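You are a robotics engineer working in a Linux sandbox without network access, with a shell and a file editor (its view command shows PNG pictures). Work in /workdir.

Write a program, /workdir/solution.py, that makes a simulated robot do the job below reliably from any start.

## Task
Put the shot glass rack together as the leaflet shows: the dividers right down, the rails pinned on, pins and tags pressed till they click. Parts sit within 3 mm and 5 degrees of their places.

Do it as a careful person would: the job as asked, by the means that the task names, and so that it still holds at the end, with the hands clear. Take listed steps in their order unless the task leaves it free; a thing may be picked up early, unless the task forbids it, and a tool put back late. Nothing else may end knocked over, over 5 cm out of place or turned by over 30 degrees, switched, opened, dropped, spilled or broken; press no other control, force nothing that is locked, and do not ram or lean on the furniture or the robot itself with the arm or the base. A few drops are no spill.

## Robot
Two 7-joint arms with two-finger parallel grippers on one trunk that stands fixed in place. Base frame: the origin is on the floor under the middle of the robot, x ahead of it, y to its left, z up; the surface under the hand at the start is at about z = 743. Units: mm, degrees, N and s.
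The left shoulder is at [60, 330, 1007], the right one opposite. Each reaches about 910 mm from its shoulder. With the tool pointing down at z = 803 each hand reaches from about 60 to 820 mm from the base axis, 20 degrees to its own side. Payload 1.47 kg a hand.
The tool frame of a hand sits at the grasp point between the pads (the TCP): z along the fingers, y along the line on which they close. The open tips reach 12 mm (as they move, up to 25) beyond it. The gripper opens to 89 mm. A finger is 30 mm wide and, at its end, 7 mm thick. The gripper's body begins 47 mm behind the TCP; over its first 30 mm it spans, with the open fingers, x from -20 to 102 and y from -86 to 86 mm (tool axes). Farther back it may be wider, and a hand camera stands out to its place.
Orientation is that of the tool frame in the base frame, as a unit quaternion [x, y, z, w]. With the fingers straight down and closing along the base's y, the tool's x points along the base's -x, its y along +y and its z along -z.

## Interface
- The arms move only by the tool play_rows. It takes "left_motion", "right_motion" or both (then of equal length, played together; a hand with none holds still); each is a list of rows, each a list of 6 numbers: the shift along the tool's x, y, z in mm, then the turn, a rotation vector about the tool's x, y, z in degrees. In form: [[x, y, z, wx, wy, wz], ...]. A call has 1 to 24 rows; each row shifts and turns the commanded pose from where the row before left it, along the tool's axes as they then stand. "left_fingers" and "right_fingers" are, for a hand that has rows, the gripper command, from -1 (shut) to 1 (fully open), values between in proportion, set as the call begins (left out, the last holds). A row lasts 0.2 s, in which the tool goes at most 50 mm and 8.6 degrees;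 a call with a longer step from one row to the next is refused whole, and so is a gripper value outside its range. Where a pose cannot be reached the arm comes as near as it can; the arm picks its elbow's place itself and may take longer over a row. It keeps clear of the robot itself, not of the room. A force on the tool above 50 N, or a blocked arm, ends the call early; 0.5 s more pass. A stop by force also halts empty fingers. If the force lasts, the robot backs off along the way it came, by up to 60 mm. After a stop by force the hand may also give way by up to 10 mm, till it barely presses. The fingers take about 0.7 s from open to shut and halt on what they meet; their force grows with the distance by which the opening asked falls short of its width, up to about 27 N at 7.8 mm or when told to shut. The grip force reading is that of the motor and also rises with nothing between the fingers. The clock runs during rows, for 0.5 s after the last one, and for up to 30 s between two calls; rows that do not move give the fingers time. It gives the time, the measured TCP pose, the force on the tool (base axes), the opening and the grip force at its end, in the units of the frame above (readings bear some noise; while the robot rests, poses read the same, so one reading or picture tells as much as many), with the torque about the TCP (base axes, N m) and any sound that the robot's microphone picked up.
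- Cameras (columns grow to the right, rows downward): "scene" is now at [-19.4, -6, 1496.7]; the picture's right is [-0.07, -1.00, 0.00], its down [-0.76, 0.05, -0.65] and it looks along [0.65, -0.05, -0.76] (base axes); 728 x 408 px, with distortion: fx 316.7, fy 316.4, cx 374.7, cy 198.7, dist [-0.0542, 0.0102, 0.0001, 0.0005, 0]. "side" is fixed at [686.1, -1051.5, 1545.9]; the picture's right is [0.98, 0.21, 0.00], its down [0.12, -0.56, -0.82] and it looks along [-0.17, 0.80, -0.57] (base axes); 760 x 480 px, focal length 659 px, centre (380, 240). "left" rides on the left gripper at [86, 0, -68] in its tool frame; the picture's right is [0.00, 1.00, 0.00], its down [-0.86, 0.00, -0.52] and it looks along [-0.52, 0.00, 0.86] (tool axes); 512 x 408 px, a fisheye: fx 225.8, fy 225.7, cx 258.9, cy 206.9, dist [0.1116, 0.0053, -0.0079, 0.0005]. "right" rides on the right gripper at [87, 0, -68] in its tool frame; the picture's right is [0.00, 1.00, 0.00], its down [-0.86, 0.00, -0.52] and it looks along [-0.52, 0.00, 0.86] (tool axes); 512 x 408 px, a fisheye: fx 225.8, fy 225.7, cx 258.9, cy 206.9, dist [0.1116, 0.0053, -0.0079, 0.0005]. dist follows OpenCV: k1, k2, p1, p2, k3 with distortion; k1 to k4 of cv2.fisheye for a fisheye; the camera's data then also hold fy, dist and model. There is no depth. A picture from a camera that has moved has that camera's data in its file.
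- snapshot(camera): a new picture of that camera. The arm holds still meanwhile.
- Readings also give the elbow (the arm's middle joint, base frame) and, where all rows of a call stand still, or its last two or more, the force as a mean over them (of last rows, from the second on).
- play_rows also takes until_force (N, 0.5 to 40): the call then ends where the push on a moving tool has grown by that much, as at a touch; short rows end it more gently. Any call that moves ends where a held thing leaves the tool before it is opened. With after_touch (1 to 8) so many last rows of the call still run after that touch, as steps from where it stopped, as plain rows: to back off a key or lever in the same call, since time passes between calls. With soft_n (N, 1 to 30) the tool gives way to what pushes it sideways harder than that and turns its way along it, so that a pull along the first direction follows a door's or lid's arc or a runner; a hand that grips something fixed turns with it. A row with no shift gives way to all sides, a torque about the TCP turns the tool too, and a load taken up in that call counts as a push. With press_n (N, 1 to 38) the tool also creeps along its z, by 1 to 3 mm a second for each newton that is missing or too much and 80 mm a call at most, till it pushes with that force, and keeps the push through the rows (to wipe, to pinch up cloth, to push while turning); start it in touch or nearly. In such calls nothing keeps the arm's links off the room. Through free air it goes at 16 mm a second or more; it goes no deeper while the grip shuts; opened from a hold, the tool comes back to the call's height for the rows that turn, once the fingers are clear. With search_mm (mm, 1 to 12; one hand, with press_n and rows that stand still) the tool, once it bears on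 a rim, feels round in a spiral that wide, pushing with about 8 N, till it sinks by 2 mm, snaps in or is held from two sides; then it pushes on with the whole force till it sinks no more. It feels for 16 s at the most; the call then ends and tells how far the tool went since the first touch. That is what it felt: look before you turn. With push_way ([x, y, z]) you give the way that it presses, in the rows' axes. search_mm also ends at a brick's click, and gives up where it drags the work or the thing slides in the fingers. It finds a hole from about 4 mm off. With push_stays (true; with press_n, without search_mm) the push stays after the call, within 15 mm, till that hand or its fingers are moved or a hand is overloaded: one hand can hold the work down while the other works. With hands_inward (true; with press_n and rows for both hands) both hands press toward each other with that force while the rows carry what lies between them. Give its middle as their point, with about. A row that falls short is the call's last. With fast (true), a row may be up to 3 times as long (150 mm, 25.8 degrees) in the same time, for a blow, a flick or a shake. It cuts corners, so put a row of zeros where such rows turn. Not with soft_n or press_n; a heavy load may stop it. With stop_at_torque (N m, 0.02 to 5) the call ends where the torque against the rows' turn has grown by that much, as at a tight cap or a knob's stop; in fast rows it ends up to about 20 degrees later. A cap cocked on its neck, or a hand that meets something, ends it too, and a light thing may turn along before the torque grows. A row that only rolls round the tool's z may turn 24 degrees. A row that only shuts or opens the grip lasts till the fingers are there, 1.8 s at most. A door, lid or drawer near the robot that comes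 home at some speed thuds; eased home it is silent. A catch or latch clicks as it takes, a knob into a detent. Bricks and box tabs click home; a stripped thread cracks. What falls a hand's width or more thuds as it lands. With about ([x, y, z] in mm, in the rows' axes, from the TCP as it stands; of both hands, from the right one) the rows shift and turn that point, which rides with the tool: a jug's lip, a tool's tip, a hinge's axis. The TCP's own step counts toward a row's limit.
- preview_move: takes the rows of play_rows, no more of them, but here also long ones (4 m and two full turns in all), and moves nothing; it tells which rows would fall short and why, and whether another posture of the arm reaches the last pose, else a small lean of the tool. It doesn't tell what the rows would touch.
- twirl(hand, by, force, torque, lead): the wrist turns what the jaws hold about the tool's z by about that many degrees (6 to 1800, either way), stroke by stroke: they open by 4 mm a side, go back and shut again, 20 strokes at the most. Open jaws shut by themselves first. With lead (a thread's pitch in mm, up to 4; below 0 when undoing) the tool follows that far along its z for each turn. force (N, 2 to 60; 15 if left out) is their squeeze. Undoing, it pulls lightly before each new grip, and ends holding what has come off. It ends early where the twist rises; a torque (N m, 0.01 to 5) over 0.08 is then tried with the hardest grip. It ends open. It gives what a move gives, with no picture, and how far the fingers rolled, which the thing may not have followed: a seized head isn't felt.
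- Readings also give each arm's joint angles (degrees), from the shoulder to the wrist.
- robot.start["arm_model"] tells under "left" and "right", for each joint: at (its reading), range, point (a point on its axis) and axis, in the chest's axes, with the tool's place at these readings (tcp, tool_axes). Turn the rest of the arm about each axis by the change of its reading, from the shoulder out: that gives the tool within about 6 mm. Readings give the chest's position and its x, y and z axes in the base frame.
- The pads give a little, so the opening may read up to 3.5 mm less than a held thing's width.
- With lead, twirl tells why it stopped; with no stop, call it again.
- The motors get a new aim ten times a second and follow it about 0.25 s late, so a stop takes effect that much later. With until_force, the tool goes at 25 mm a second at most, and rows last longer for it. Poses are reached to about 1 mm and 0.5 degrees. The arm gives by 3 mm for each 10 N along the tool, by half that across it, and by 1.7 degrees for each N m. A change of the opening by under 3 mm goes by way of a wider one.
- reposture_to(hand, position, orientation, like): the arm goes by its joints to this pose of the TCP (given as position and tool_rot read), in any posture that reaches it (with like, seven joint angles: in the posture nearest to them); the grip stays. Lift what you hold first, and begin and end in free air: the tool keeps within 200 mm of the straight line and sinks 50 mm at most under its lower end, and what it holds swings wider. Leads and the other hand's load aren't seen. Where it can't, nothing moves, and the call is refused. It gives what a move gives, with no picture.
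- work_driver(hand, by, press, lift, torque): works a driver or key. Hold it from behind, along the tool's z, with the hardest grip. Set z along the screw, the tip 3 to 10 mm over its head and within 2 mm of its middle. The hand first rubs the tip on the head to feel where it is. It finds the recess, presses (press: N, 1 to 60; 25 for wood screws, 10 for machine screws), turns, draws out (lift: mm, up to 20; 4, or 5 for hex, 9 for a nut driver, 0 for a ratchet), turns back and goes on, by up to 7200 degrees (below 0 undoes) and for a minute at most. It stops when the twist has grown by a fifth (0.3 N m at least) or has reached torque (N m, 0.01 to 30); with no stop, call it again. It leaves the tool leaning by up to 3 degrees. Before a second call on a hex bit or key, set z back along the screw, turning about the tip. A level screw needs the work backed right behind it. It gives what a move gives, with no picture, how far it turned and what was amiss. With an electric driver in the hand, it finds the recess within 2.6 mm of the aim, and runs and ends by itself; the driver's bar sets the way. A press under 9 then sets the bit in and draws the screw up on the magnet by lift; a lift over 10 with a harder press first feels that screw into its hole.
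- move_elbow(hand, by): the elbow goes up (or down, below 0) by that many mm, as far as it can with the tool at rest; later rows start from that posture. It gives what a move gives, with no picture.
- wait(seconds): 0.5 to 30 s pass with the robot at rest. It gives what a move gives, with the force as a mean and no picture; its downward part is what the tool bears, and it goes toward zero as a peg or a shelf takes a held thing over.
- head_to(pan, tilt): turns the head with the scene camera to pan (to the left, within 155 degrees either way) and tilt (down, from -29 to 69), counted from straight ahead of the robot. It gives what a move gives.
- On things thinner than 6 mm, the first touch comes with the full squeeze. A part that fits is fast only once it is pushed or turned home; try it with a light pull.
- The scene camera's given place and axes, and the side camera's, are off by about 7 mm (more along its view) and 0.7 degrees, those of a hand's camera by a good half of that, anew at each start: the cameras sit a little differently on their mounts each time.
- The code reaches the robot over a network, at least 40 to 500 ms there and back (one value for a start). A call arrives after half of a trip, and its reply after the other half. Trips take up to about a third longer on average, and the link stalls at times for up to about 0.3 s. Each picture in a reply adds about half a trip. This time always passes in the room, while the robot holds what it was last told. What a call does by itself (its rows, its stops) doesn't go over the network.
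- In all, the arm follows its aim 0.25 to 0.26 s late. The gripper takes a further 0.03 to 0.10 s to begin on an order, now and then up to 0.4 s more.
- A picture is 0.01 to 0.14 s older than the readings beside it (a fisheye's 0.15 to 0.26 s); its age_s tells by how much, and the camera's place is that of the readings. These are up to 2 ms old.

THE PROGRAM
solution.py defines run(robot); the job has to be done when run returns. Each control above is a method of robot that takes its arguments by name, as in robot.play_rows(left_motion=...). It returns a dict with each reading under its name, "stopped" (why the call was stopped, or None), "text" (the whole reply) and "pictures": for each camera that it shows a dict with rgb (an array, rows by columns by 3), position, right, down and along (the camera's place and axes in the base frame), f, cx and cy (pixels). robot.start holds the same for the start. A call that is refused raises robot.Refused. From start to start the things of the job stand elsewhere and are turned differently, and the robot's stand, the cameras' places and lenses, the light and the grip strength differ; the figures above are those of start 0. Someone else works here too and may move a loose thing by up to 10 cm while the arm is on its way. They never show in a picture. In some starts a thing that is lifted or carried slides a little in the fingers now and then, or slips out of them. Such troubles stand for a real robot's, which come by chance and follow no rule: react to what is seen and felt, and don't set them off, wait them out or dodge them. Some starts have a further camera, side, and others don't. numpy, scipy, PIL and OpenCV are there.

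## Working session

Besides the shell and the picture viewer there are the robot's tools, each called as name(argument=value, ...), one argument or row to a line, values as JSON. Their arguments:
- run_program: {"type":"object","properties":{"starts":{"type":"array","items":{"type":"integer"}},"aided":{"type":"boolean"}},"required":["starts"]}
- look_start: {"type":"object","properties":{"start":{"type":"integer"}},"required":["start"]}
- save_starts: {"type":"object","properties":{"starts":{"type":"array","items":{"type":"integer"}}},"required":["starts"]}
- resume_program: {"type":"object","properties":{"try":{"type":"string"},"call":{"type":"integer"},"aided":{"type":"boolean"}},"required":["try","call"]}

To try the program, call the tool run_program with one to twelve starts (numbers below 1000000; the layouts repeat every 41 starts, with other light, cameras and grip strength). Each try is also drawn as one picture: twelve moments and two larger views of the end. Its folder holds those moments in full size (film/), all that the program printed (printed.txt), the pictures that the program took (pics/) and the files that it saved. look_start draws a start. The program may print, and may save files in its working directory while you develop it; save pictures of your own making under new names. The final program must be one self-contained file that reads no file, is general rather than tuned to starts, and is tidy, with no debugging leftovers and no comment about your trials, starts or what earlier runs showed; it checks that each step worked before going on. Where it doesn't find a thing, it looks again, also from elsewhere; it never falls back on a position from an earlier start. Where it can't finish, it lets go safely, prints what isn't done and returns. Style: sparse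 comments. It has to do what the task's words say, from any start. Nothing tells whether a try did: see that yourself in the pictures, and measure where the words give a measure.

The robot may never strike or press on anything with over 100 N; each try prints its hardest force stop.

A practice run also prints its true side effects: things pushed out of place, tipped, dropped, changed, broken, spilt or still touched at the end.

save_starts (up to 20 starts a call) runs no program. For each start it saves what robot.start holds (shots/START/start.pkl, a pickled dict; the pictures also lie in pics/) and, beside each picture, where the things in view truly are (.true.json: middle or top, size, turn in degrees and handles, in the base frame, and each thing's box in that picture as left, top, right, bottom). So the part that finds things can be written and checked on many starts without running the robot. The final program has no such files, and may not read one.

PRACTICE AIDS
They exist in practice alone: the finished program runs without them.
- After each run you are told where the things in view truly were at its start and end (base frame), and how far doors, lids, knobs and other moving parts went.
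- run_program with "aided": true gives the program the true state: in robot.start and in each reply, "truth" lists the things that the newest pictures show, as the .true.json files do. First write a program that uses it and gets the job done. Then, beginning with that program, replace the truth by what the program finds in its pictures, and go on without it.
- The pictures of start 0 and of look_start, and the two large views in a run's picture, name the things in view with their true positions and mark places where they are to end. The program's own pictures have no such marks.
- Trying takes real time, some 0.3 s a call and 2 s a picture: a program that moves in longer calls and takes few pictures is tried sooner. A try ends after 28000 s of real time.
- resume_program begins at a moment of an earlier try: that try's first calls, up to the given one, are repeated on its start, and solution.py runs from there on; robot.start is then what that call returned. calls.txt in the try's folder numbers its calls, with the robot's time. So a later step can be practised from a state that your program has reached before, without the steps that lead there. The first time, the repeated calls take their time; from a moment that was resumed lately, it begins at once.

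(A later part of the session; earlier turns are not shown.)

```bash
cd /workdir && cat src/e_arms.py src/f_plans.py
```

```text
STILL = [[0.0] * 6]
BACK = 55.0
TRAVEL_HEIGHTS = (880.0, 930.0, 1000.0)
PARKED_JOINTS = [42.0, -37.0, -48.0, 136.0, -28.0, 73.0, -101.0]


def shoulder(hand):
    return vec(60, 330 * SIDE[hand], 1007)


def toward_shoulder(hand, pose):
    """The flange's place, and the way from it to the wrist joint (tool axes)."""
    flange = pose(vec(0, 0, -247))
    return flange, unit((shoulder(hand) - flange) @ pose.R * vec(1, 1, 0))


def spare_reach(hand, pose):
    flange, way = toward_shoulder(hand, pose)
    return 640 - np.linalg.norm(flange + 76 * pose.R @ way - shoulder(hand))


def wrist_roll(hand, pose):
    """About where the last joint stands at this pose; it ends near 175 degrees either way."""
    return wrap(SIDE[hand] * heading(-toward_shoulder(hand, pose)[1]) - 5)


def strain(hand, pose):
    """How awkward a pose is for the arm; infinite out of reach."""
    spare = spare_reach(hand, pose)
    if spare < 0 or spare > 470:
        return np.inf
    return max(0, abs(wrist_roll(hand, pose)) - 140) / 20 + max(0, 25 - spare) / 25


def within_reach(hand, pose, spare=12):
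    for _ in range(3):
        inward = unit(at_height(shoulder(hand) - pose(vec(0, 0, -247)), 0))
        pose = pose.shifted(inward * max(0, spare - spare_reach(hand, pose)))
    return pose


def viewpoint(target, yaw, distance, pitch=0.0):
    R = down(yaw, pitch)
    return Pose(target - R @ (CAMERA_AT + distance * CAMERA_WAY), R)


def outlook(hand, target, yaw, distance):
    """A pose to see the target from, leaning outward as far as the reach asks."""
    sideways = unit(np.cross(target - shoulder(hand), Z))
    for lean in range(0, 50, 6):
        R = turn(sideways, lean) @ down(yaw)
        pose = Pose(target - R @ (CAMERA_AT + distance * CAMERA_WAY), R)
        if spare_reach(hand, pose) > 20:
            break
    return within_reach(hand, pose)


def lean_and_yaw(R):
    lean = turn_between(-Z, R[:, 2])
    return turn_vector(lean), heading(-(lean.T @ R)[:, 0])


def sweep(start, goal, step=46.0, rounds=0):
    """Poses a row apart from start to goal, turning the short way plus so many full rounds."""
    (lean, yaw), (last_lean, last_yaw) = lean_and_yaw(start.R), lean_and_yaw(goal.R)
    by = wrap(last_yaw - yaw) + 360 * rounds
    count = int(max(1, np.ceil(np.linalg.norm(goal.p - start.p) / step), abs(by) // 8.4))
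    while True:
        poses = [Pose(start.p + t * (goal.p - start.p),
                      Rotation.from_rotvec(lean + t * (last_lean - lean), degrees=True).as_matrix() @ down(yaw + t * by))
                 for t in np.linspace(0, 1, count + 1)]
        if np.linalg.norm(np.array(rows_along(poses))[:, 3:], axis=1).max() < 8.4:
            return poses[1:]
        count += 1


def rows_along(poses):
    return [a.offset_to(b).tolist() for a, b in zip(poses, poses[1:])]


class Arms:
    def __init__(self, robot):
        self.robot, self.reading = robot, robot.start
        self.cameras = {}
        self.held = dict.fromkeys(HANDS)
        self.dropped_at = []
        self.latched = 0

    def pose(self, hand):
        return Pose(self.reading[hand + "_position"], Rotation.from_quat(self.reading[hand + "_tool_rot"]).as_matrix())

    def gap(self, hand):
        return self.reading[hand + "_finger_gap"]

    def loads(self):
        return [load.moved(self.pose(hand)) for hand, load in self.held.items() if load]

    def body(self, hand, gap=None):
        """Boxes of the hand and its load, in the tool frame."""
        return finger_boxes(gap or self.gap(hand)) + HAND_BODY + (self.held[hand].boxes() if self.held[hand] else [])

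    def boxes(self, hand):
        return [box.moved(self.pose(hand)) for box in self.body(hand)]

    def view_of(self, hand, picture):
        other = OTHER[hand]
        hiding = [box.moved(self.pose(hand)) for box in finger_boxes(self.gap(hand))]
        hiding += [box.moved(self.pose(other)) for box in finger_boxes(self.gap(other)) + HAND_BODY]
        if hand not in self.cameras:
            self.cameras[hand] = Camera(picture)
        return View(picture, self.cameras[hand], hiding)

    def look(self, hand):
        return self.view_of(hand, self.robot.snapshot(camera=hand)["pictures"][hand])

    def note(self, reading):
        self.reading = reading
        heard = str(reading.get("heard") or "")
        self.latched += ("snap" in heard or "click" in heard) - ("pop" in heard)
        for hand, load in self.held.items():
            if load and self.gap(hand) < 1:
                self.held[hand] = None
                self.dropped_at.append(self.pose(hand)(load.pose.p))
                raise Setback(f"the {load.shape.name} slipped from the {hand} hand")

    def play(self, hand, rows, gap=None, **options):
        """Plays the rows; tells whether they ran to their end."""
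        if gap is not None:
            options[hand + "_fingers"] = float(np.clip(gap / 44.5 - 1, -1, 1))
        for first in range(0, len(rows), 24):
            self.note(self.robot.play_rows(**{hand + "_motion": rows[first:first + 24]}, **options))
            if self.reading["stopped"]:
                return False
        return True

    def grip(self, hand, gap):
        for _ in range(4):
            before = self.gap(hand)
            self.play(hand, STILL * 3, gap)
            if abs(self.gap(hand) - (gap or before)) < 1:
                return

    def let_go(self, hand, spare=14):
        self.held[hand] = None
        self.grip(hand, self.gap(hand) + spare)

    def move(self, hand, goal, step=46.0, **options):
        start = self.pose(hand)
        return self.play(hand, rows_along([start] + sweep(start, goal, step)) + STILL * 2, **options)

    def feel(self, hand, goal, force, step):
        """Goes straight on till the push has grown by force; tells whether it got to the goal untouched."""
        start = self.pose(hand)
        return self.play(hand, rows_along([start] + sweep(start, goal, step)) + STILL, until_force=force)

    def grope(self, hand, force):
        """Feels round on a rim till the load sinks in, and pushes it on."""
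        self.play(hand, STILL * 2, press_n=force, search_mm=3.5, push_way=(-Z @ self.pose(hand).R).tolist())

    def withdraw(self, hand, by=BACK):
        self.move(hand, self.pose(hand).nudged(-by * np.eye(6)[2]), 15)

    def near(self, hand, goal, mm, degrees):
        error = self.pose(hand).offset_to(goal)
        return np.linalg.norm(error[:3]) < mm and np.linalg.norm(error[3:]) < degrees

    def settle(self, hand, goal, mm=1.0):
        """Corrects the pose till the finger tips, or the load, are within mm of their places across the tool."""
        load = self.held[hand]
        points = load.pose(load.shape.corners) if load else vec((-15, 0, 20), (15, 0, 20))
        for _ in range(5):
            error = np.abs(goal.local(self.pose(hand)(points)) - points).max(0)
            if (np.hypot(*error[:2]) < mm and error[2] < 2) or not self.move(hand, goal, 12):
                break
        if not self.near(hand, goal, 3, 1.5):
            raise Setback(f"the {hand} hand does not get to its place")

    def reaches(self, hand, poses):
        kept = poses[::-1][::-(-len(poses) // 23)][::-1]
        rows = rows_along([self.pose(hand)] + kept)
        try:
            return "fall short" not in self.robot.preview_move(**{hand + "_motion": rows})["text"]
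        except self.robot.Refused:
            return False

    def routes(self, hand, goal):
        """For each way to turn the wrist, routes from the shortest to the highest, and the room they need."""
        start = self.pose(hand)
        (_, yaw), (_, last_yaw) = lean_and_yaw(start.R), lean_and_yaw(goal.R)
        by = wrap(last_yaw - yaw)
        roll = self.reading[hand + "_joint angles"][6] + SIDE[hand] * by

        def over(height, rounds, *hub):
            ends = [within_reach(hand, Pose(at_height(end.p, max(height, end.p[2])), end.R)) for end in (start, goal)]
            stops = [ends[0]] + [Pose(p, end.R) for p in hub for end in ends] + [ends[1]]
            legs = [sweep(a, b, rounds=rounds * (i == len(hub))) for i, (a, b) in enumerate(zip(stops, stops[1:]))]
            return sweep(start, ends[0]) + sum(legs, []) + sweep(ends[1], goal, 30), 18

        for rounds in sorted((0, -int(np.sign(by))), key=lambda rounds: abs(roll + SIDE[hand] * 360 * rounds)):
            if abs(roll + SIDE[hand] * 360 * rounds) < 235:
                yield [(sweep(start, goal, rounds=rounds), 25)] + [over(height, rounds) for height in TRAVEL_HEIGHTS]
                yield [over(TRAVEL_HEIGHTS[-1], rounds, vec(470, 280 * SIDE[hand], TRAVEL_HEIGHTS[-1]))]

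    def route(self, hand, goal, then, obstacles, gap):
        points = skin_of(self.body(hand, max(gap or 0, self.gap(hand))), 18)
        obstacles = obstacles + self.boxes(OTHER[hand])
        at_start, at_goal = clearance(self.pose(hand)(points), obstacles), clearance(goal(points), obstacles)
        if at_goal < 4:
            return None
        for routes in self.routes(hand, goal):
            clear = (poses for poses, room in routes
                     if all(clearance(pose(points), obstacles) > min(room, at_start - 2, at_goal - 2) for pose in poses))
            poses = next(clear, None)
            if poses and self.reaches(hand, poses + then):
                return poses
        return None

    def park(self, hand, obstacles):
        goal = Pose(vec(400, 430 * SIDE[hand], 980), down(70 * SIDE[hand]))
        if self.near(hand, goal, 15, 4):
            return
        try:
            self.travel(hand, [[goal]], obstacles, make_room=False)
        except NoWay:
            self.move(hand, within_reach(hand, Pose(at_height(self.pose(hand).p, 1000), self.pose(hand).R)))
            self.note(self.robot.reposture_to(hand=hand, position=goal.p.tolist(), like=PARKED_JOINTS,
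                                              orientation=Rotation.from_matrix(goal.R).as_quat().tolist()))

    def travel(self, hand, options, obstacles, gap=None, make_room=True):
        """Goes to the first pose of the first option whose poses are all in reach; gives that option's index."""
        if self.reading[hand + "_elbow"][2] < 1150:
            with contextlib.suppress(self.robot.Refused):
                self.note(self.robot.move_elbow(hand=hand, by=200))
        for parked in (None, OTHER[hand], hand)[:3 if make_room else 1]:
            if parked:
                self.park(parked, obstacles)
            for index, (goal, *then) in enumerate(options):
                poses = self.route(hand, goal, then, obstacles, gap)
                if poses:
                    if not self.play(hand, rows_along([self.pose(hand)] + poses) + STILL * 3, gap):
                        raise Setback(f"the {hand} hand was stopped on its way: {self.reading['stopped']}")
                    if self.near(hand, goal, 15, 4):
                        return index
        raise NoWay(f"the {hand} hand finds no way to where it is needed")


FIT, PASS, MOVE = 0.0, 3.0, 7.0


def tool_axes(ahead, closing):
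    return np.array([np.cross(closing, ahead), closing, ahead], float).T


class Grip:
    """A way to hold a thing, in its own axes: where the tips go, the way the fingers point and close.

    It serves to FIT the thing, to PASS it to the other hand, or only to MOVE it to a better place.
    The tips may stay higher by slack and come down to air above the ground; the fingers may lean by leeway.
    """

    def __init__(self, use, tips, ahead, closing, width, cost=0.0, slack=2.0, air=1.2, leeway=47):
        self.use, self.tips, self.ahead, self.closing = use, vec(*tips), ahead, closing
        self.width, self.cost, self.slack, self.air, self.leeway = width, cost, slack, air, leeway


def plate_grips(on_top, across):
    return ([Grip(FIT, (x, 0, 7), -Z, Y, 3, x / 60) for x in on_top]
            + [Grip(PASS, (x, 0, -7), Z, Y, 3) for x in on_top]
            + [Grip(PASS, (x, 2, 0), Y, Z, 54, slack=3, air=-0.5) for x in across])


def end_grips():
    """Pinches of a pin from head to tip, for where it lies along a wall."""
    for skew, aside in itertools.product(range(-24, 25, 6), range(-12, 13, 2)):
        R, tip = turn(X, skew), PIN_H * np.sin(np.radians(skew))
        if abs(aside - tip) < 13.5 and abs(aside + tip) < 16 and (abs(aside) > 5 or not aside):
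            cost = 1 + abs(skew) / 20 + (abs(aside - tip) / 10) ** 3
            yield Grip(MOVE, 7 * X + aside * R @ Y, X, R @ Z, 37, cost, 3.5, 0.5, 14)


GRIPS = {
    LONG: plate_grips((0, 30, 60, 90), (-30, 30)),
    SHORT: plate_grips((0, 60), (0, -60, 60)),
    RAIL: [Grip(FIT, (x, 0, -2), -Z, Y, 19, x / 60) for x in (0, 45, 95)] + [Grip(PASS, (30, 4, 0), Y, Z, 12)],
    PIN: [Grip(FIT, (0, 0, 9), -Z, Y, 18, leeway=8), Grip(PASS, (0, 0, 0), Z, Y, 8, 1)]
    + [Grip(PASS, (6, 0, z), X, Y, 8, cost, 8) for z, cost in ((-13.5, 0), (-17, 0.7), (-21, 2.5))]
    + [Grip(MOVE, (6, 0, z), X, Y, 18, 0, 3.5) for z in (12, 22)] + list(end_grips()),
    TAG: [Grip(FIT, (0, 0, 1), -Z, Y, 10), Grip(FIT, (0, 0, 7.5), -Z, Y, 10, 2.5, leeway=16),
          Grip(FIT, (0, 0, 4), -Z, X, 30, 2), Grip(PASS, (0, 0, 0), Z, Y, 10),
          Grip(PASS, (0, 4, -14), Y, X, 30, 0, 3.5), Grip(PASS, (5, 0, -14), X, Y, 10),
          Grip(MOVE, (0, 4, 0), Y, X, 30, 0, 5.5), Grip(MOVE, (0, 4, 0), Y, Z, 25, 0, 5.5)],
    RACK: [Grip(FIT, (RACK_L - WALL / 2, 0, 30), -Z, X, WALL)],
}


def symmetries(shape):
    turns = [turn(Z, by) for by in range(0, 360, 30 if shape is PIN else 180)]
    return [Pose(R=R) for R in turns + ([R @ turn(X, 180) for R in turns] if shape is RAIL else [])]


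@functools.cache
def hand_skin(gap):
    boxes = finger_boxes(gap)
    return np.concatenate([skin_of(boxes[0::4] + boxes[1::4], 4.5), skin_of(boxes[2::4] + boxes[3::4], 11),
                           skin_of(HAND_BODY, 20)])


def tightness(room):
    return np.inf if room < -1.5 else 4 * np.exp(-room / 2.5)


class Hold:
    """A planned grasp: the thing as it will lie in the fingers, and the tool's pose and opening."""

    def __init__(self, hand, thing, load, use, width, pose, cost, touches=False):
        self.hand, self.thing, self.load, self.use = hand, thing, load, use
        self.width, self.pose, self.cost, self.touches = width, pose, cost, touches
        self.gap = self.aside = None


def grasp_poses(pose, grip, ground):
    """Tool poses for the grip on a thing at this pose, what they cost, and whether the tips go down to the ground."""
    closing, ahead = pose.R @ grip.closing, pose.R @ grip.ahead
    if grip.use == MOVE and abs(closing[2]) < 0.4:
        closing = unit(at_height(closing, 0))
    plumb = unit(closing * closing[2] - Z)
    ways = [turn(closing, lean) @ plumb for lean in (0, -15, 15, -30, 30, -45, 45)]
    for way in ways + [ahead] * int(grip.use != MOVE and angle(ahead, plumb) > 3):
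        off, lean = angle(way, ahead), angle(way, -Z)
        if off > grip.leeway or lean > 50:
            continue
        R, tips = tool_axes(way, closing), pose(grip.tips)
        rim = vec(*itertools.product(range(-15, 16, 5), (-grip.width / 2 - 12, grip.width / 2 + 12), [0])) @ R.T

        def too_low(tips):
            return (ground(tips + rim) + grip.air - (tips + rim)[:, 2]).max()

        if too_low(tips) > 0 and abs(R[2, 0]) > 0.2 and grip.use == MOVE and grip.leeway > 20:
            tips = tips + R[:, 0] * np.clip(too_low(tips) / R[2, 0], -9, 9)
        short = too_low(tips)
        if short < grip.slack:
            tool = Pose(tips + max(short, 0) * Z - tip_reach(grip.width) * way, R)
            cost = off / 25 + lean / 30 + max(short, 0) / 5
            yield from ((tool @ Pose(R=turn(Z, by)), cost, short > -1) for by in (0, 180))


def holds_on(thing, hands, ground):
    """All grasps of a lying thing that these hands reach. Small things may be left to swivel into the jaws."""
    shape, pose, sames = thing.shape, thing.pose, symmetries(thing.shape)
    if shape is PIN and abs(pose.R[2, 2]) < 0.8:
        pose, sames = Pose(pose.p, tool_axes(pose.R[:, 2], unit(np.cross(Z, pose.R[:, 2])))), sames[::6]
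    for swivel in (0, -22, 22) if shape is TAG else (0,):
        swivelled = Thing(shape, Pose(pose.p, turn(Z, swivel) @ pose.R))
        for grip, same in itertools.product(GRIPS[shape], sames):
            use = MOVE if swivel else grip.use
            for (tool, cost, touches), hand in itertools.product(grasp_poses(swivelled.pose @ same, grip, ground), hands):
                cost += use + grip.cost + abs(swivel) / 10 + strain(hand, tool)
                if np.isfinite(cost):
                    yield Hold(hand, thing, swivelled.moved(tool.inverse()), use, grip.width, tool, cost, touches)


def open_for(hold, boxes):
    """Chooses the opening, and a sidestep to come down clear of a wall; gives the cost of the hand's tightness."""
    if hold.thing.shape is PIN and hold.use == PASS:
        x, _, z = hold.load.pose(np.outer(np.arange(-13, 7), Z)).T
        between_pads = (np.abs(x) < 14) & (z < tip_reach(hold.width) - 1.5)
        if between_pads.sum() < 6 or clearance(hand_skin(hold.width), hold.load.boxes()) < -1.2:
            return np.inf
    near = [box for box in boxes if box.distance(hold.pose.p) < 260]
    own, options = hold.thing.boxes() * (hold.thing.shape is not RACK), [(np.inf, 0, 0)]
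    for spare, narrowness in ((16, 0), (10, 0.5), (5, 2)):
        points = hand_skin(hold.width + spare)
        there = clearance(hold.pose(points), near)
        for aside in (0, -3.5, 3.5)[:3 * (there > -1.5) if there < 3 else 1]:
            room = min(clearance(hold.pose(points + vec(aside, 0, -back)), near) for back in (0, 25))
            cost = narrowness + tightness(room) + (aside != 0) * (0.5 + max(0, -there))
            options.append((cost + 3 * (clearance(hold.pose(points + aside * X), own) < 0.5), hold.width + spare, aside))
        if min(options)[0] < 1:
            break
    cost, hold.gap, hold.aside = min(options)
    return cost


def seats(hand, load, place, gap, boxes):
    """Costs and tool poses that bring the load to this place, the best first."""
    found = []
    for same in symmetries(load.shape):
        tool = place @ same @ load.pose.inverse()
        if tool.R[2, 2] < -0.65:
            cost = strain(hand, tool) + strain(hand, tool.shifted(80 * Z)) + abs(wrist_roll(hand, tool)) / 300
            if np.isfinite(cost):
                found.append((cost + tightness(clearance(tool(hand_skin(gap)), boxes)) / 2, same))
    return sorted([seat for seat in found if np.isfinite(seat[0])], key=lambda seat: seat[0])


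def takings(load, gap, least):
    """Grasps to fit it with, for the other hand, of a load in a tool frame: cost, width and tool pose."""
    giver = finger_boxes(gap) + HAND_BODY
    for grip, same, by in itertools.product(GRIPS[load.shape], symmetries(load.shape), (0, 180)):
        if grip.use == FIT and not (load.shape is PIN and by):
            tips = grip.tips + (load.shape is TAG) * vec(0, 0, 4 - grip.tips[2])
            taker = load.pose @ same @ Pose(tips - tip_reach(grip.width) * grip.ahead,
                                            tool_axes(grip.ahead, grip.closing) @ turn(Z, by))
            points = hand_skin(grip.width + 14)
            room = min(clearance(taker(points), giver), clearance(taker(points[points[:, 2] < -25]), giver) - 8)
            if room > least:
                yield grip.cost + tightness(room), grip.width, taker


def meetings(hand, load, gap, least, place, boxes):
    """Where to pass a load on: cost, the giver's pose, the taker's grip width and its pose in the giver's frame."""
    found = []
    points = np.r_[skin_of(load.boxes() + HAND_BODY, 40)]
    for cost, width, taker in takings(load, gap, least):
        facing = turn_between(unit(Z - taker.R[:, 2]), -SIDE[hand] * Y)
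        middle = facing @ (Z + taker.R[:, 2])
        plumb = np.degrees(np.arctan2(middle[0], -middle[2]))
        for spin, yaw in itertools.product(range(-180, 180, 30), (0, -25, 25)):
            R = turn(Z, yaw) @ turn(Y, plumb + spin) @ facing
            leans = angle(R[:, 2], -Z), angle(R @ taker.R[:, 2], -Z)
            giver = Pose(place - R @ load.pose.p + 2.8 * max(0, max(leans) - 45) * Z, R)
            if max(leans) < 100:
                found.append((cost + sum(leans) / 60 + abs(yaw) / 50 + strain(hand, giver)
                              + strain(OTHER[hand], giver @ taker), giver, width, taker))
    for cost, giver, width, taker in sorted(found, key=lambda meeting: meeting[0]):
        if np.isfinite(cost) and min(clearance(giver(points), boxes),
                                     clearance((giver @ taker)(skin_of(HAND_BODY, 40)), boxes)) > 20:
            yield cost, giver, width, taker


def arm_line(hand, tool):
    return np.linspace(shoulder(hand), tool(vec(0, 0, -270)), 12)


def vantages(hand, now, points, hiding, other):
    """Poses, the best first, from which the hand sees the points from another side than the other hand."""
    found, target = [], points.mean(0)
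    seen_from = unit(at_height(other(CAMERA_AT) - target, 0))
    poses = [viewpoint(target, yaw, distance, pitch) for yaw in range(0, 360, 20)
             for distance, pitch in ((215, 25), (245, 32), (270, 20))]
    for pose in [now] * int(angle(target - now(CAMERA_AT), now.R @ CAMERA_WAY) < 35) + poses:
        eye = pose(CAMERA_AT)
        arms_apart = np.linalg.norm(arm_line(hand, pose)[:, None] - arm_line(OTHER[hand], other), axis=-1).min()
        cost = (strain(hand, pose) + 3 * abs(unit(at_height(eye - target, 0)) @ seen_from) ** 2
                + np.linalg.norm(eye - target) / 60 + max(0, 260 - arms_apart) / 25 + 0.7 * (pose is not now)
                + max(0, angle(target - eye, pose.R @ CAMERA_WAY) - 12) / 8
                + 5 * np.mean(np.any([box.hides(eye, points, -0.3) for box in hiding], axis=0)))
        if np.isfinite(cost):
            found.append((cost, pose))
    return [pose for _, pose in sorted(found, key=lambda vantage: vantage[0])]
```

```bash
cd /workdir && cat src/g_bench.py
```

```text
class Slot:
    """A place in the rack. Its part goes in by depth; for the last stroke of that it may be pushed with force."""

    def __init__(self, shape, place, yaw, depth, stroke, force):
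        self.shape, self.pose = shape, flat(place, yaw)
        self.depth, self.stroke, self.force = depth, stroke, force
        self.latches, self.done = shape in (PIN, TAG), False


def slots():
    """In the leaflet's order."""
    corners = list(itertools.product((-POST_Y, POST_Y), (-POST_X, POST_X)))
    return ([Slot(LONG, (0, y, FLOOR + PLATE_H), 0, 55, 48, 10) for y in (-30, 30)]
            + [Slot(SHORT, (x, 0, FLOOR + PLATE_H), 90, 55, 48, 10) for x in (0, -60, 60)]
            + [Slot(RAIL, (0, y, RACK_H + RAIL_H), 0, 0, 7, 3) for y in (-POST_Y, POST_Y)]
            + [Slot(PIN, (x, y, RACK_H + 2 * RAIL_H - 6.5), 0, 25, 11.5, 18) for y, x in corners]
            + [Slot(TAG, (x, 0, RACK_H - 2), 90, 14.5, 11, 6) for x in (WALL / 2 - RACK_L, RACK_L - WALL / 2)])


# Where each kind of part is sought first, from the mat's middle, and how far round that.
AREAS = {LONG: ((0, 200), (160, 170)), SHORT: ((0, 250), (160, 170)), RAIL: ((0, -190), (200, 160)),
         PIN: ((-80, -270), (300, 240)), TAG: ((130, -300), (230, 180))}
RESTING = (4, 4, 0.7, 1, 1, 6)


class Bench:
    """What lies where, kept up to date with the hands' cameras."""

    def __init__(self, arms):
        self.arms, self.slots = arms, slots()
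        self.mat = self.rack = None
        self.things = []

    def loose(self, shape):
        return [thing for thing in self.things if thing.shape is shape]

    def placed(self, slot):
        return Thing(slot.shape, self.rack.pose @ slot.pose)

    def fitted(self):
        return [self.placed(slot) for slot in self.slots if slot.done]

    def standing(self, without=None):
        """Boxes of all that stands above the bench and the mat."""
        things = [thing for thing in self.things if thing is not without] + self.fitted()
        return [box for box in self.mat.boxes() if box.corners()[:, 2].max() > MAT_Z + 2] + boxes_of(things)

    def obstacles(self):
        if self.mat is None:
            return [Box.span((200, 1000), (-900, 900), (600, 815)), Box(Pose((887, 20, 871), turn(Y, 36)), (4, 900, 166))]
        return self.standing() + [BENCH.moved(Pose((0, 0, MAT_Z - BENCH_Z)))]

    def ground(self, points):
        x, y, _ = np.abs(self.mat.pose.local(points)).T
        return np.where((x < MAT_X + 1.5) & ((y < MAT_Y + 1.5) | (y > 420)), MAT_Z, BENCH_Z)

    def look_from(self, hand, poses):
        self.arms.travel(hand, [[pose] for pose in poses], self.obstacles(), None if self.arms.held[hand] else 89)
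        return self.arms.look(hand)

    def look_at(self, hand, target, yaw, distance):
        poses = [outlook(hand, target, yaw * SIDE[hand] + by, distance + more) for by, more in ((0, 0), (25, 30), (-25, 30))]
        return self.look_from(hand, poses)

    def look_round(self, place, distance=220):
        free = [hand for hand in HANDS if not self.arms.held[hand]] or HANDS
        hand = min(free, key=lambda hand: np.linalg.norm(place - shoulder(hand)))
        views = []
        for yaw in (160, 75, -10):
            with contextlib.suppress(Setback):
                views.append(self.look_at(hand, at_height(place, MAT_Z + 15), yaw, distance))
        if len(views) < 2:
            raise Setback("no good view of the bench")
        return views

    def survey_rack(self):
        """Finds the rack and the mat, and checks the cameras on the rack's mesh."""
        overview = [self.look_from(hand, [Pose(vec(400, y * SIDE[hand], 1010), down()) for y in (210, 260)]) for hand in HANDS]
        centre, views, rack = meshes(overview, vec(630, 30, 0), (200, 250)), [], None
        for hand in HANDS:
            self.arms.park(OTHER[hand], self.obstacles())
            for yaw, distance, aside in ((0, 215, 45), (90, 190, -45), (170, 215, -50), (235, 205, 45)):
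                target = at_height(centre, MAT_Z + 32) + aside * level(SIDE[hand] * (yaw + 90))
                views.append(self.look_at(hand, target, yaw, distance))
                if rack is None:
                    centre = meshes(views[-1:], centre, (130, 130))
                    found = search(views[-1:], RACK, centre, (50, 50), floors=(MAT_Z - 4, MAT_Z, MAT_Z + 4))
                    if found and found[0].quality > 0.7:
                        rack, centre = found[0], found[0].pose.p
        if rack is None:
            raise Setback("the rack is not in sight")
        self.rack = Thing(RACK, calibrate(views, rack.pose))
        found = search(overview, MAT, at_height(self.rack.pose.p, 0), (130, 130), self.rack.boxes())
        if not found or found[0].quality < FAINT:
            raise Setback("the mat is not in sight")
        self.mat, self.things = found[0], [self.rack]

    def survey_parts(self):
        stations = {"right": ((130, -300, 170), (130, -300, 20), (0, -270, 90), (-130, -300, 170), (-130, -260, 10),
                              (-250, -150, 80)),
                    "left": ((0, 280, 220), (0, 190, 165), (0, 200, 90), (0, 210, 15), (0, 280, -35))}
        for hand, shapes in (("right", (RAIL, PIN, TAG)), ("left", (LONG, SHORT))):
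            views = []
            for x, y, yaw in stations[hand]:
                with contextlib.suppress(Setback):
                    views.append(self.look_at(hand, self.mat.pose((x, y, 15)), yaw, 240))
            if hand == "right":
                self.mat = fit(views, self.mat, self.rack.boxes())
            for shape in shapes:
                centre, half = AREAS[shape]
                self.take_stock(views, shape, self.mat.pose((*centre, 0)), half)

    def take_stock(self, views, shape, centre, half, least=FAINT, on_rack=False):
        """Renews what is known of this kind of part within half of centre."""
        self.things = [thing for thing in self.things
                       if thing.shape is not shape or (np.abs(thing.pose.p - centre)[:2] > half).any()]
        known = [thing for thing in self.things + self.fitted() + self.arms.loads() if thing.shape is shape]
        wanted = sum(slot.shape is shape for slot in self.slots) - len(known)
        floors = (BENCH_Z + 1.5, MAT_Z + 2) if shape in (PIN, TAG) else (MAT_Z - 1,)
        if on_rack:
            floors += (BENCH_Z + RACK_H, BENCH_Z + RACK_H + 2 * RAIL_H)
        if wanted > 0 and views:
            found = search(views, shape, centre, half, self.standing() + boxes_of(self.arms.loads()), floors, wanted, known)
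            self.things += [thing for thing in found if thing.quality > least]

    def seek(self, shape, place):
        if shape is RACK:
            return self.seek_rack()
        views = self.look_round(place, 220 if shape in (PIN, TAG) else 250)
        self.take_stock(views, shape, place, (140, 140), CLEAR, np.linalg.norm((place - self.rack.pose.p)[:2]) < 220)

    def hunt(self, shape):
        """Looks for a missing part: where one fell, where such parts lie, then all over the bench."""
        grid = [(x, y, 0) for x in (-260, -60, 130) for y in (-380, -140, 100, 340)]
        grid.sort(key=lambda place: np.linalg.norm(np.subtract(place[:2], AREAS[shape][0])))
        places = self.arms.dropped_at[::-1] + [self.mat.pose((*AREAS[shape][0], 0))] + list(self.mat.pose(grid))
        self.arms.dropped_at = []
        for place in places:
            with contextlib.suppress(Setback):
                self.seek(shape, place)
            if self.loose(shape):
                return
        raise Unfinished(f"no {shape.name} is to be found")

    def as_built(self):
        """The rack's shape with the parts that are in it."""
        shape = copy.copy(RACK)
        shape.yaws = np.arange(-180, 180, 1.5)
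        for part in (Thing(slot.shape, slot.pose) for slot in self.slots if slot.done):
            shape.boxes = shape.boxes + part.boxes()
            if part.shape in (LONG, SHORT):
                marks = part.shape.marks @ part.pose.R.T
                marks[:, 0] += part.pose.p
                shape.marks = np.concatenate([shape.marks, marks])
            if part.shape is RAIL:
                box = part.boxes()[0]
                shape.marks = shape.marks[box.distance(shape.marks[:, 0]) > 3]
                shape.clues = [(mask, points[box.distance(points) > 1], weight) for mask, points, weight in shape.clues]
            if part.shape in (LONG, SHORT, RAIL):
                line = part.pose(np.outer(np.linspace(-1, 1, 15), part.shape.boxes[0].half[0] * X))
                shape.clues = shape.clues + [(part.shape.colour, line * (1, 1, 0) + (RACK_H - 2) * Z, 0.15)]
        return shape

    def locate_rack(self, views):
        pose = self.rack.pose
        pose = flat(at_height(pose.p, self.ground(pose(RACK.corners)).mean()), pose.yaw)
        rack = refit(views, Thing(self.as_built(), pose), boxes_of(self.arms.loads()), (3, 3, 0.3, 0.1, 0.1, 2), pose)
        if rack.quality < 0.5:
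            raise RackMoved("the rack is not where it was")
        self.rack.pose = rack.pose

    def seek_rack(self):
        views = self.look_round(self.rack.pose.p, 250)
        found = search(views, self.as_built(), self.rack.pose.p, (130, 130), floors=(BENCH_Z, MAT_Z))
        if not found or found[0].quality < FAINT:
            raise Setback("the rack is not in sight")
        pose = found[0].pose
        self.rack.pose = pose @ Pose(R=turn(Z, 180 * (pose.R[:, 0] @ self.rack.pose.R[:, 0] < 0)))

    def recheck(self, thing, view):
        """Corrects a lying thing's pose; tells how far that moves any corner."""
        found = refit([view], thing, self.standing(thing) + boxes_of(self.arms.loads()), RESTING, Pose(thing.pose.p))
        if found.quality < CLEAR:
            return np.inf
        moved = np.linalg.norm(found.pose(thing.shape.corners) - thing.pose(thing.shape.corners), axis=1).max()
        thing.pose, thing.quality = found.pose, found.quality
        return moved

    def misplacement(self, slot, views):
        """The part at a slot as the views show it, and whether it sits in its place."""
        others = [self.placed(other) for other in self.slots if other.done and other is not slot]
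        place = self.placed(slot)
        spread = (0.2, 0.5, 2, 0.5, 1, 0.3) if slot.shape in (LONG, SHORT) else (2, 2, 2, 1.5, 1.5, 1.5)
        found = refit(views, place, boxes_of(others + [self.rack]), spread, place.pose)
        limits = (3.5, 3.5, 3, 8, 8, 20) if slot.latches else (3.5, 3.5, 2, 3, 2, 2)
        return found, found.quality > FAINT and (np.abs(place.pose.offset_to(found.pose)) < limits).all()
```

```bash
cd /workdir && cat src/h_job.py
```

```text
class Job:
    def __init__(self, robot):
        self.arms = Arms(robot)
        self.bench = Bench(self.arms)
        self.holds = {}
        self.failed = []
        self.work_place = self.amiss = None

    def travel(self, hand, options, gap=None, make_room=True):
        return self.arms.travel(hand, options, self.bench.obstacles(), gap, make_room)

    def meeting_places(self, hand, load, gap, room):
        for z in (865, 910):
            yield from meetings(hand, load, gap, room, vec(self.bench.mat.pose.p[0] - 90, 0, z), self.bench.obstacles())

    def choose(self, things, hands, further):
        """The best grasp of any of the things; further tells what a grasp will cost later on."""
        holds = [hold for thing in things for hold in holds_on(thing, hands, self.bench.ground)]
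        for hold in holds:
            hold.cost += 10 * max(0, SURE - hold.thing.quality) + np.linalg.norm(hold.pose.p - shoulder(hold.hand)) / 200
            hold.cost += 2.5 * sum(np.linalg.norm(pose.offset_to(hold.pose)) < 14 for pose in self.failed)
        standing = {thing: self.bench.standing(thing) for thing in things}
        best, least = None, np.inf
        for hold in sorted(holds, key=lambda hold: hold.cost):
            for addition in (lambda: open_for(hold, standing[hold.thing]), lambda: further(hold)):
                if hold.cost < least:
                    hold.cost += addition()
            if hold.cost < least:
                best, least = hold, hold.cost
        if best is None:
            raise Setback(f"there is no way to grasp the {things[0].shape.name}")
        return best

    def pick(self, hold):
        """Takes the thing up; gives False if it had moved, so that the grasp needs planning anew."""
        arms, bench, hand, thing = self.arms, self.bench, hold.hand, hold.thing
        self.failed.append(hold.pose)
        self.travel(hand, [[hold.pose @ Pose(-BACK * Z), hold.pose]], hold.gap)
        before = thing.pose
        if bench.recheck(thing, arms.look(hand)) > 5:
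            bench.seek(thing.shape, thing.pose.p)
            return False
        spin = turn(Z, turn_vector(thing.pose.R @ before.R.T)[2])
        goal = Pose(at_height(thing.pose.p, before.p[2]) + spin @ (hold.pose.p - before.p), spin @ hold.pose.R)
        arms.settle(hand, goal @ Pose((hold.aside, 0, -26)))
        deeper = 3.5 + tip_reach(hold.width) - tip_reach(hold.gap) if hold.touches else 0
        if arms.feel(hand, goal @ Pose((hold.aside, 0, -1 if hold.aside else -5)), 4, 2.5):
            if hold.aside:
                arms.feel(hand, goal @ Pose(-Z), 3, 0.7)
            arms.feel(hand, goal @ Pose(deeper * Z), 4, 1.2)
        if arms.near(hand, goal, 3.5 + deeper, 3):
            arms.grip(hand, 0)
        if not max(1.2, hold.width - 3.6) < arms.gap(hand) < hold.width + 2.5:
            arms.grip(hand, hold.gap)
            arms.withdraw(hand)
            bench.seek(thing.shape, thing.pose.p)
            raise Setback(f"the grasp missed the {thing.shape.name}")
        self.failed.pop()
        bench.things.remove(thing)
        short = arms.pose(hand).local(goal.p) * vec(1, 0, 1)
        arms.held[hand], self.holds[hand] = hold.load.moved(Pose(short)), hold
        arms.move(hand, arms.pose(hand).shifted(30 * Z), 8)
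        if thing is not bench.rack:
            arms.withdraw(hand, 35)
        return True

    def fetch(self, shape, hands, further, things=None):
        for _ in range(4):
            if not self.bench.loose(shape):
                self.bench.hunt(shape)
            known = [thing for thing in things or () if thing in self.bench.things]
            hold = self.choose(known or self.bench.loose(shape), hands, further)
            if self.pick(hold):
                return hold.hand
        raise Setback(f"the {shape.name} is not where it was seen")

    def put_down(self, hand, tools):
        """Lowers the load till it rests, at the first of these tool poses that is in reach."""
        arms = self.arms
        tool = tools[self.travel(hand, [[tool.shifted(35 * Z), tool] for tool in tools])]
        if arms.feel(hand, tool.shifted(8 * Z), 4, 4):
            arms.feel(hand, tool.shifted(-14 * Z), 4, 1.5)
        thing = arms.held[hand].moved(arms.pose(hand))
        arms.let_go(hand)
        arms.withdraw(hand, 70)
        return thing

    def lay_aside(self, hand):
        bench, load, options = self.bench, self.arms.held[hand], []
        boxes = bench.standing() + (Thing(RACK, self.work_place).boxes() if self.work_place else [])
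        points = np.r_[skin_of(load.boxes(), 15), skin_of(finger_boxes(40), 25)]
        for x, y, yaw in itertools.product(range(-270, 60, 30), range(-330, 331, 30), (0, 90)):
            R = turn(Z, yaw * SIDE[hand]) @ self.holds[hand].pose.R
            tool = Pose(bench.mat.pose((x, y, 0)) - R @ load.pose.p, R)
            corners = tool(load.pose(load.shape.corners))
            tool = tool.shifted((bench.ground(corners) - corners[:, 2]).max() * Z)
            on_edge = abs(x + MAT_X) < np.ptp(corners[:, 0]) / 2 + 30
            cost = strain(hand, tool) + np.hypot(x + 70, y - 40 * SIDE[hand]) / 100 + 3 * on_edge
            if np.isfinite(cost) and corners[:, 0].min() > 300:
                options.append((cost + (50 - min(clearance(tool(points), boxes), 50)) / 3, tool))
        thing = self.put_down(hand, [tool for _, tool in sorted(options, key=lambda option: option[0])[:4]])
        bench.seek(thing.shape, thing.pose.p)

    def carry_rack(self):
        """Stands the rack in front of the mat, its long walls across."""
        arms, bench, rack = self.arms, self.bench, self.bench.rack
        parts = [thing for thing in bench.things if thing is not rack]

        def in_the_way(place):
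            room = [Box(place, (RACK_L + 35, RACK_W + 15, 200))]
            return [thing for thing in parts if clearance(skin_of(thing.boxes(), 10), room) < 0]

        places = [flat((bench.mat.pose.p[0] - MAT_X - RACK_W - 12, y, BENCH_Z), 90) for y in (0, 25, -25, 50, -50)]
        self.work_place = min(places, key=lambda place: len(in_the_way(place)))
        for thing in in_the_way(self.work_place):
            self.lay_aside(self.fetch(thing.shape, HANDS, lambda hold: MOVE - hold.use, [thing]))
        for thing in bench.loose(LONG):
            if not arms.loads() and clearance(skin_of(thing.boxes(), 10), rack.boxes()) < 6:
                arms.park(self.fetch(LONG, ["left"], lambda hold: 0, [thing]), bench.obstacles())

        def set_down(load):
            turned = 180 * (self.work_place.R[:, 0] @ rack.pose.R[:, 0] < 0)
            return self.work_place @ Pose(R=turn(Z, turned)) @ load.pose.inverse()

        hand = self.fetch(RACK, [hand for hand in HANDS if not arms.held[hand]],
                          lambda hold: strain(hold.hand, set_down(hold.load)) + 5 * (hold.pose.R[2, 2] > -0.99))
        try:
            pose = self.put_down(hand, [set_down(arms.held[hand])]).pose
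            rack.pose = flat(at_height(pose.p, BENCH_Z), pose.yaw)
        finally:
            bench.things.append(rack)

    def measure_load(self, hand, views):
        arms, load = self.arms, self.arms.held[hand]
        tool = arms.pose(hand)
        spread = {PIN: (2, 0.6, 1.5, 5, 5, 1), TAG: (2, 0.6, 1.5, 1, 3, 1)}.get(load.shape, (6, 0.8, 2, 1.5, 2, 0.8))
        hiding = self.bench.standing() + [JAW_SHADOW.moved(tool)] * (7 < arms.gap(hand) < 12)
        found = refit(views, load.moved(tool), hiding, spread, tool @ Pose(18 * Z), SURE)
        if found.quality < 0.5:
            raise Setback(f"the {load.shape.name} in the {hand} hand is not clear")
        arms.held[hand] = found.moved(tool.inverse())

    def pass_on(self, giver):
        arms, taker = self.arms, OTHER[giver]
        plans = list(itertools.islice(self.meeting_places(giver, arms.held[giver], arms.gap(giver), -1), 40))
        for _, pose, width, grasp in plans[::4] + plans[:1]:
            with contextlib.suppress(NoWay):
                self.travel(giver, [[pose]])
                self.travel(taker, [[pose @ grasp @ Pose(-BACK * Z), pose @ grasp]], width + 14, make_room=False)
                break
        else:
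            raise Setback("the hands find no place to meet")
        grasp = arms.held[giver].pose.inverse() @ grasp
        self.measure_load(giver, [arms.look(hand) for hand in HANDS])
        goal = arms.pose(giver) @ arms.held[giver].pose @ grasp
        arms.settle(taker, goal @ Pose(-22 * Z))
        if arms.feel(taker, goal, 4, 2.5):
            arms.settle(taker, goal)
            arms.grip(taker, 0)
        if not max(1.2, width - 3.6) < arms.gap(taker) < width + 2.5:
            arms.grip(taker, width + 14)
            arms.withdraw(taker)
            raise Setback("the hand-over missed")
        arms.held[taker] = Thing(arms.held[giver].shape, grasp.inverse())
        self.holds[taker] = Hold(taker, None, arms.held[taker], FIT, width, Pose(R=down(60 * SIDE[taker])), 0)
        arms.let_go(giver)
        arms.withdraw(giver, 80)
        self.measure_load(taker, [arms.look(hand) for hand in HANDS])
        return taker

    def watch(self, hand, points):
        """Brings the other hand's camera to bear on the points; gives both cameras' views."""
        arms, other = self.arms, OTHER[hand]
        hiding = self.bench.standing() + [box.moved(arms.pose(hand)) for box in finger_boxes(arms.gap(hand)) + HAND_BODY]
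        points_of_hand = skin_of(arms.body(other, 89), 25)
        poses = (pose for pose in vantages(other, arms.pose(other), points, hiding, arms.pose(hand))
                 if clearance(pose(points_of_hand), hiding + boxes_of(arms.loads())) > 30)
        poses = list(itertools.islice(poses, 8))
        if not (poses and arms.near(other, poses[0], 1, 1) and arms.gap(other) > 80):
            with contextlib.suppress(NoWay):
                self.travel(other, [[pose] for pose in poses], 89, make_room=False)
        return [arms.look(hand), arms.look(other)]

    def insert(self, hand, slot):
        arms, bench = self.arms, self.bench

        def seat(same):
            return bench.placed(slot).pose @ same @ arms.held[hand].pose.inverse()

        ways = [same for _, same in seats(hand, arms.held[hand], bench.placed(slot).pose, arms.gap(hand) + 14, bench.standing())]
        same = ways[self.travel(hand, [[seat(same).shifted((slot.depth + 24) * Z), seat(same)] for same in ways[:4]])]
        for _ in range(2):
            expected = seat(same)
            part = arms.held[hand].moved(arms.pose(hand))
            views = self.watch(hand, np.r_[part.pose(slot.shape.clues[0][1][::5]), bench.placed(slot).pose([(0, 0, 30)])])
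            bench.locate_rack(views)
            self.measure_load(hand, views)
            if np.linalg.norm(expected.offset_to(seat(same))) < 6:
                break
            arms.settle(hand, seat(same).shifted((slot.depth + 16) * Z), 2.5)
        latched = arms.latched
        self.push_in(hand, slot, seat(same), self.rail_offset(slot, views) if slot.shape is PIN else np.zeros(3))
        arms.let_go(hand)
        arms.withdraw(hand)
        if slot.latches and arms.latched <= latched:
            self.press(hand, slot)
        self.confirm(slot, [arms.look(hand), arms.look(OTHER[hand])], arms.latched > latched)

    def push_in(self, hand, slot, goal, aside):
        """Lowers the load to the tool pose goal, entering aside of it; lifts it out again if it sticks."""
        arms, latched = self.arms, self.arms.latched

        def to_go():
            return arms.pose(hand).p[2] - goal.p[2]

        arms.settle(hand, goal.shifted(aside + (slot.depth + 4) * Z), 0.8)
        if slot.depth:
            arms.feel(hand, goal.shifted(aside + (slot.depth - 9) * Z), 6, 1.5)
            if abs(to_go() - slot.depth) < 3 and slot.shape is not PIN:
                arms.grope(hand, 9)
        if 9 < to_go() < slot.depth - 3:
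            if np.linalg.norm(aside) > 0.8:
                arms.move(hand, goal.shifted(to_go() * Z), 1)
            arms.feel(hand, goal.shifted(6 * Z), 8, 3 if slot.depth > 30 else 1.5)
        if to_go() < slot.stroke:
            arms.feel(hand, goal.shifted(-(3 + 0.3 * slot.force) * Z), slot.force, 1)
        if arms.latched <= latched and to_go() > (5 if slot.latches else 2.5):
            arms.move(hand, arms.pose(hand).shifted((slot.depth + 20 - to_go()) * Z), 6)
            raise Setback(f"the {slot.shape.name} did not go in")

    def rail_offset(self, slot, views):
        """How far the rail's hole lies beside the post's."""
        rail, *pins = (other for other in self.bench.slots if other.pose.p[1] == slot.pose.p[1])
        found, _ = self.bench.misplacement(rail, views)
        offset = at_height(found.pose((slot.pose.p[0], 0, 0)) - self.bench.placed(slot).pose.p, 0)
        far = np.linalg.norm(offset) > 15
        if (far or found.quality < FAINT) and not any(pin.done for pin in pins):
            rail.done = False
            self.arms.dropped_at.append(found.pose.p)
        if far or found.quality < 0.5:
            raise Setback("the rail is not in its place")
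        return offset

    def press(self, hand, slot):
        """Presses a part home with shut fingers."""
        arms = self.arms
        top = self.bench.placed(slot).pose(slot.shape.corners[:, 2].max() * Z)
        yaw = lean_and_yaw(arms.pose(hand).R)[1]
        tools = [Pose(top + tip_reach(0) * Z, down(yaw + by)) for by in (0, 60, -60, 120, -120)]
        tool = tools[self.travel(hand, [[tool.shifted(35 * Z), tool] for tool in tools], 0)]
        arms.grip(hand, 0)
        arms.settle(hand, tool.shifted(18 * Z))
        arms.feel(hand, tool.shifted(-(2 + 0.5 * slot.force) * Z), 1.6 * slot.force, 1)
        arms.withdraw(hand)

    def confirm(self, slot, views, clicked):
        bench = self.bench
        slot.done = True
        with contextlib.suppress(RackMoved):
            bench.locate_rack(views)
        found, sits = bench.misplacement(slot, views)
        slot.done = clicked if slot.latches else sits
        if not slot.done:
            if found.quality > CLEAR:
                bench.things.append(found)
            else:
                self.arms.dropped_at.append(found.pose.p)
            raise Setback(f"the {slot.shape.name} does not sit right")

    def look_over(self):
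        """Presses down what was amiss at the last look, and checks the whole rack."""
        bench = self.bench
        for slot in self.amiss or ():
            self.press("left" if bench.placed(slot).pose.p[1] > 0 else "right", slot)
        views = bench.look_round(bench.rack.pose.p, 250)
        bench.locate_rack(views)
        undone = self.arms.latched < sum(slot.latches for slot in bench.slots)
        self.amiss = [slot for slot in bench.slots if (undone and slot.latches) or not bench.misplacement(slot, views)[1]]

    def cost_to_fit(self, hold, slot):
        """What is still to do after this grasp; one that leads nowhere serves to move the part."""
        bench, ways = self.bench, []
        if hold.use == FIT:
            ways = seats(hold.hand, hold.load, bench.placed(slot).pose, hold.width + 14, bench.standing(hold.thing))
        if hold.use == PASS:
            ways = list(itertools.islice(self.meeting_places(hold.hand, hold.load, hold.width, 1), 1))
        if ways:
            return ways[0][0] / 2
        cost, hold.use = MOVE - hold.use, MOVE
        return cost

    def fill(self):
        """Goes one step toward filling the first empty slot."""
        arms, slot = self.arms, next(slot for slot in self.bench.slots if not slot.done)
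        for hand in HANDS:
            if arms.held[hand] and arms.held[hand].shape is not slot.shape:
                self.lay_aside(hand)
        hand = next((hand for hand in HANDS if arms.held[hand]), None)
        strays = [thing for thing in self.bench.loose(slot.shape) if np.linalg.norm(thing.pose.p - self.bench.rack.pose.p) < 165]
        hand = hand or self.fetch(slot.shape, HANDS, lambda hold: self.cost_to_fit(hold, slot), strays)
        if self.holds[hand].use == MOVE:
            self.lay_aside(hand)
            return
        if self.holds[hand].use == PASS:
            hand = self.pass_on(hand)
        self.insert(hand, slot)

    def attempt(self, step, done, tries):
        """Repeats a step till done() holds; a load that fails twice running is laid down and taken anew."""
        arms, failures = self.arms, 0
        for _ in range(tries):
            if done():
                return
            try:
                if failures >= 2:
                    failures = 0
                    for hand in HANDS:
                        if arms.held[hand] and arms.held[hand].shape is not RACK:
                            self.lay_aside(hand)
                try:
                    step()
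                except RackMoved:
                    self.bench.seek_rack()
            except (Setback, arms.robot.Refused) as trouble:
                print(f"Trying again: {trouble}.")
                failures = failures + 1 if arms.loads() else 0
        if not done():
            raise Unfinished("a step keeps failing")

    def work(self):
        bench = self.bench
        self.attempt(bench.survey_rack, lambda: bench.mat is not None, 4)
        bench.survey_parts()
        self.attempt(self.carry_rack, lambda: self.work_place and np.linalg.norm(bench.rack.pose.p - self.work_place.p) < 30, 5)
        for count in range(1, len(bench.slots) + 1):
            self.attempt(self.fill, lambda: all(slot.done for slot in bench.slots[:count]), 12)
        self.attempt(self.look_over, lambda: self.amiss == [], 3)

    def finish(self):
        for hand in HANDS:
            with contextlib.suppress(Setback, self.arms.robot.Refused):
                if self.arms.held[hand]:
                    self.lay_aside(hand)
            with contextlib.suppress(Setback, self.arms.robot.Refused):
                self.arms.park(hand, self.bench.obstacles())


def run(robot):
    job = Job(robot)
    try:
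        job.work()
        print("The rack is together.")
    except Unfinished as trouble:
        left = collections.Counter(slot.shape.name for slot in job.amiss or job.bench.slots if job.amiss or not slot.done)
        names = ", ".join(f"{count} x {name}" for name, count in left.items())
        print(f"Not finished: {trouble}. Not done: {names or 'the last check'}.")
    job.finish()
```

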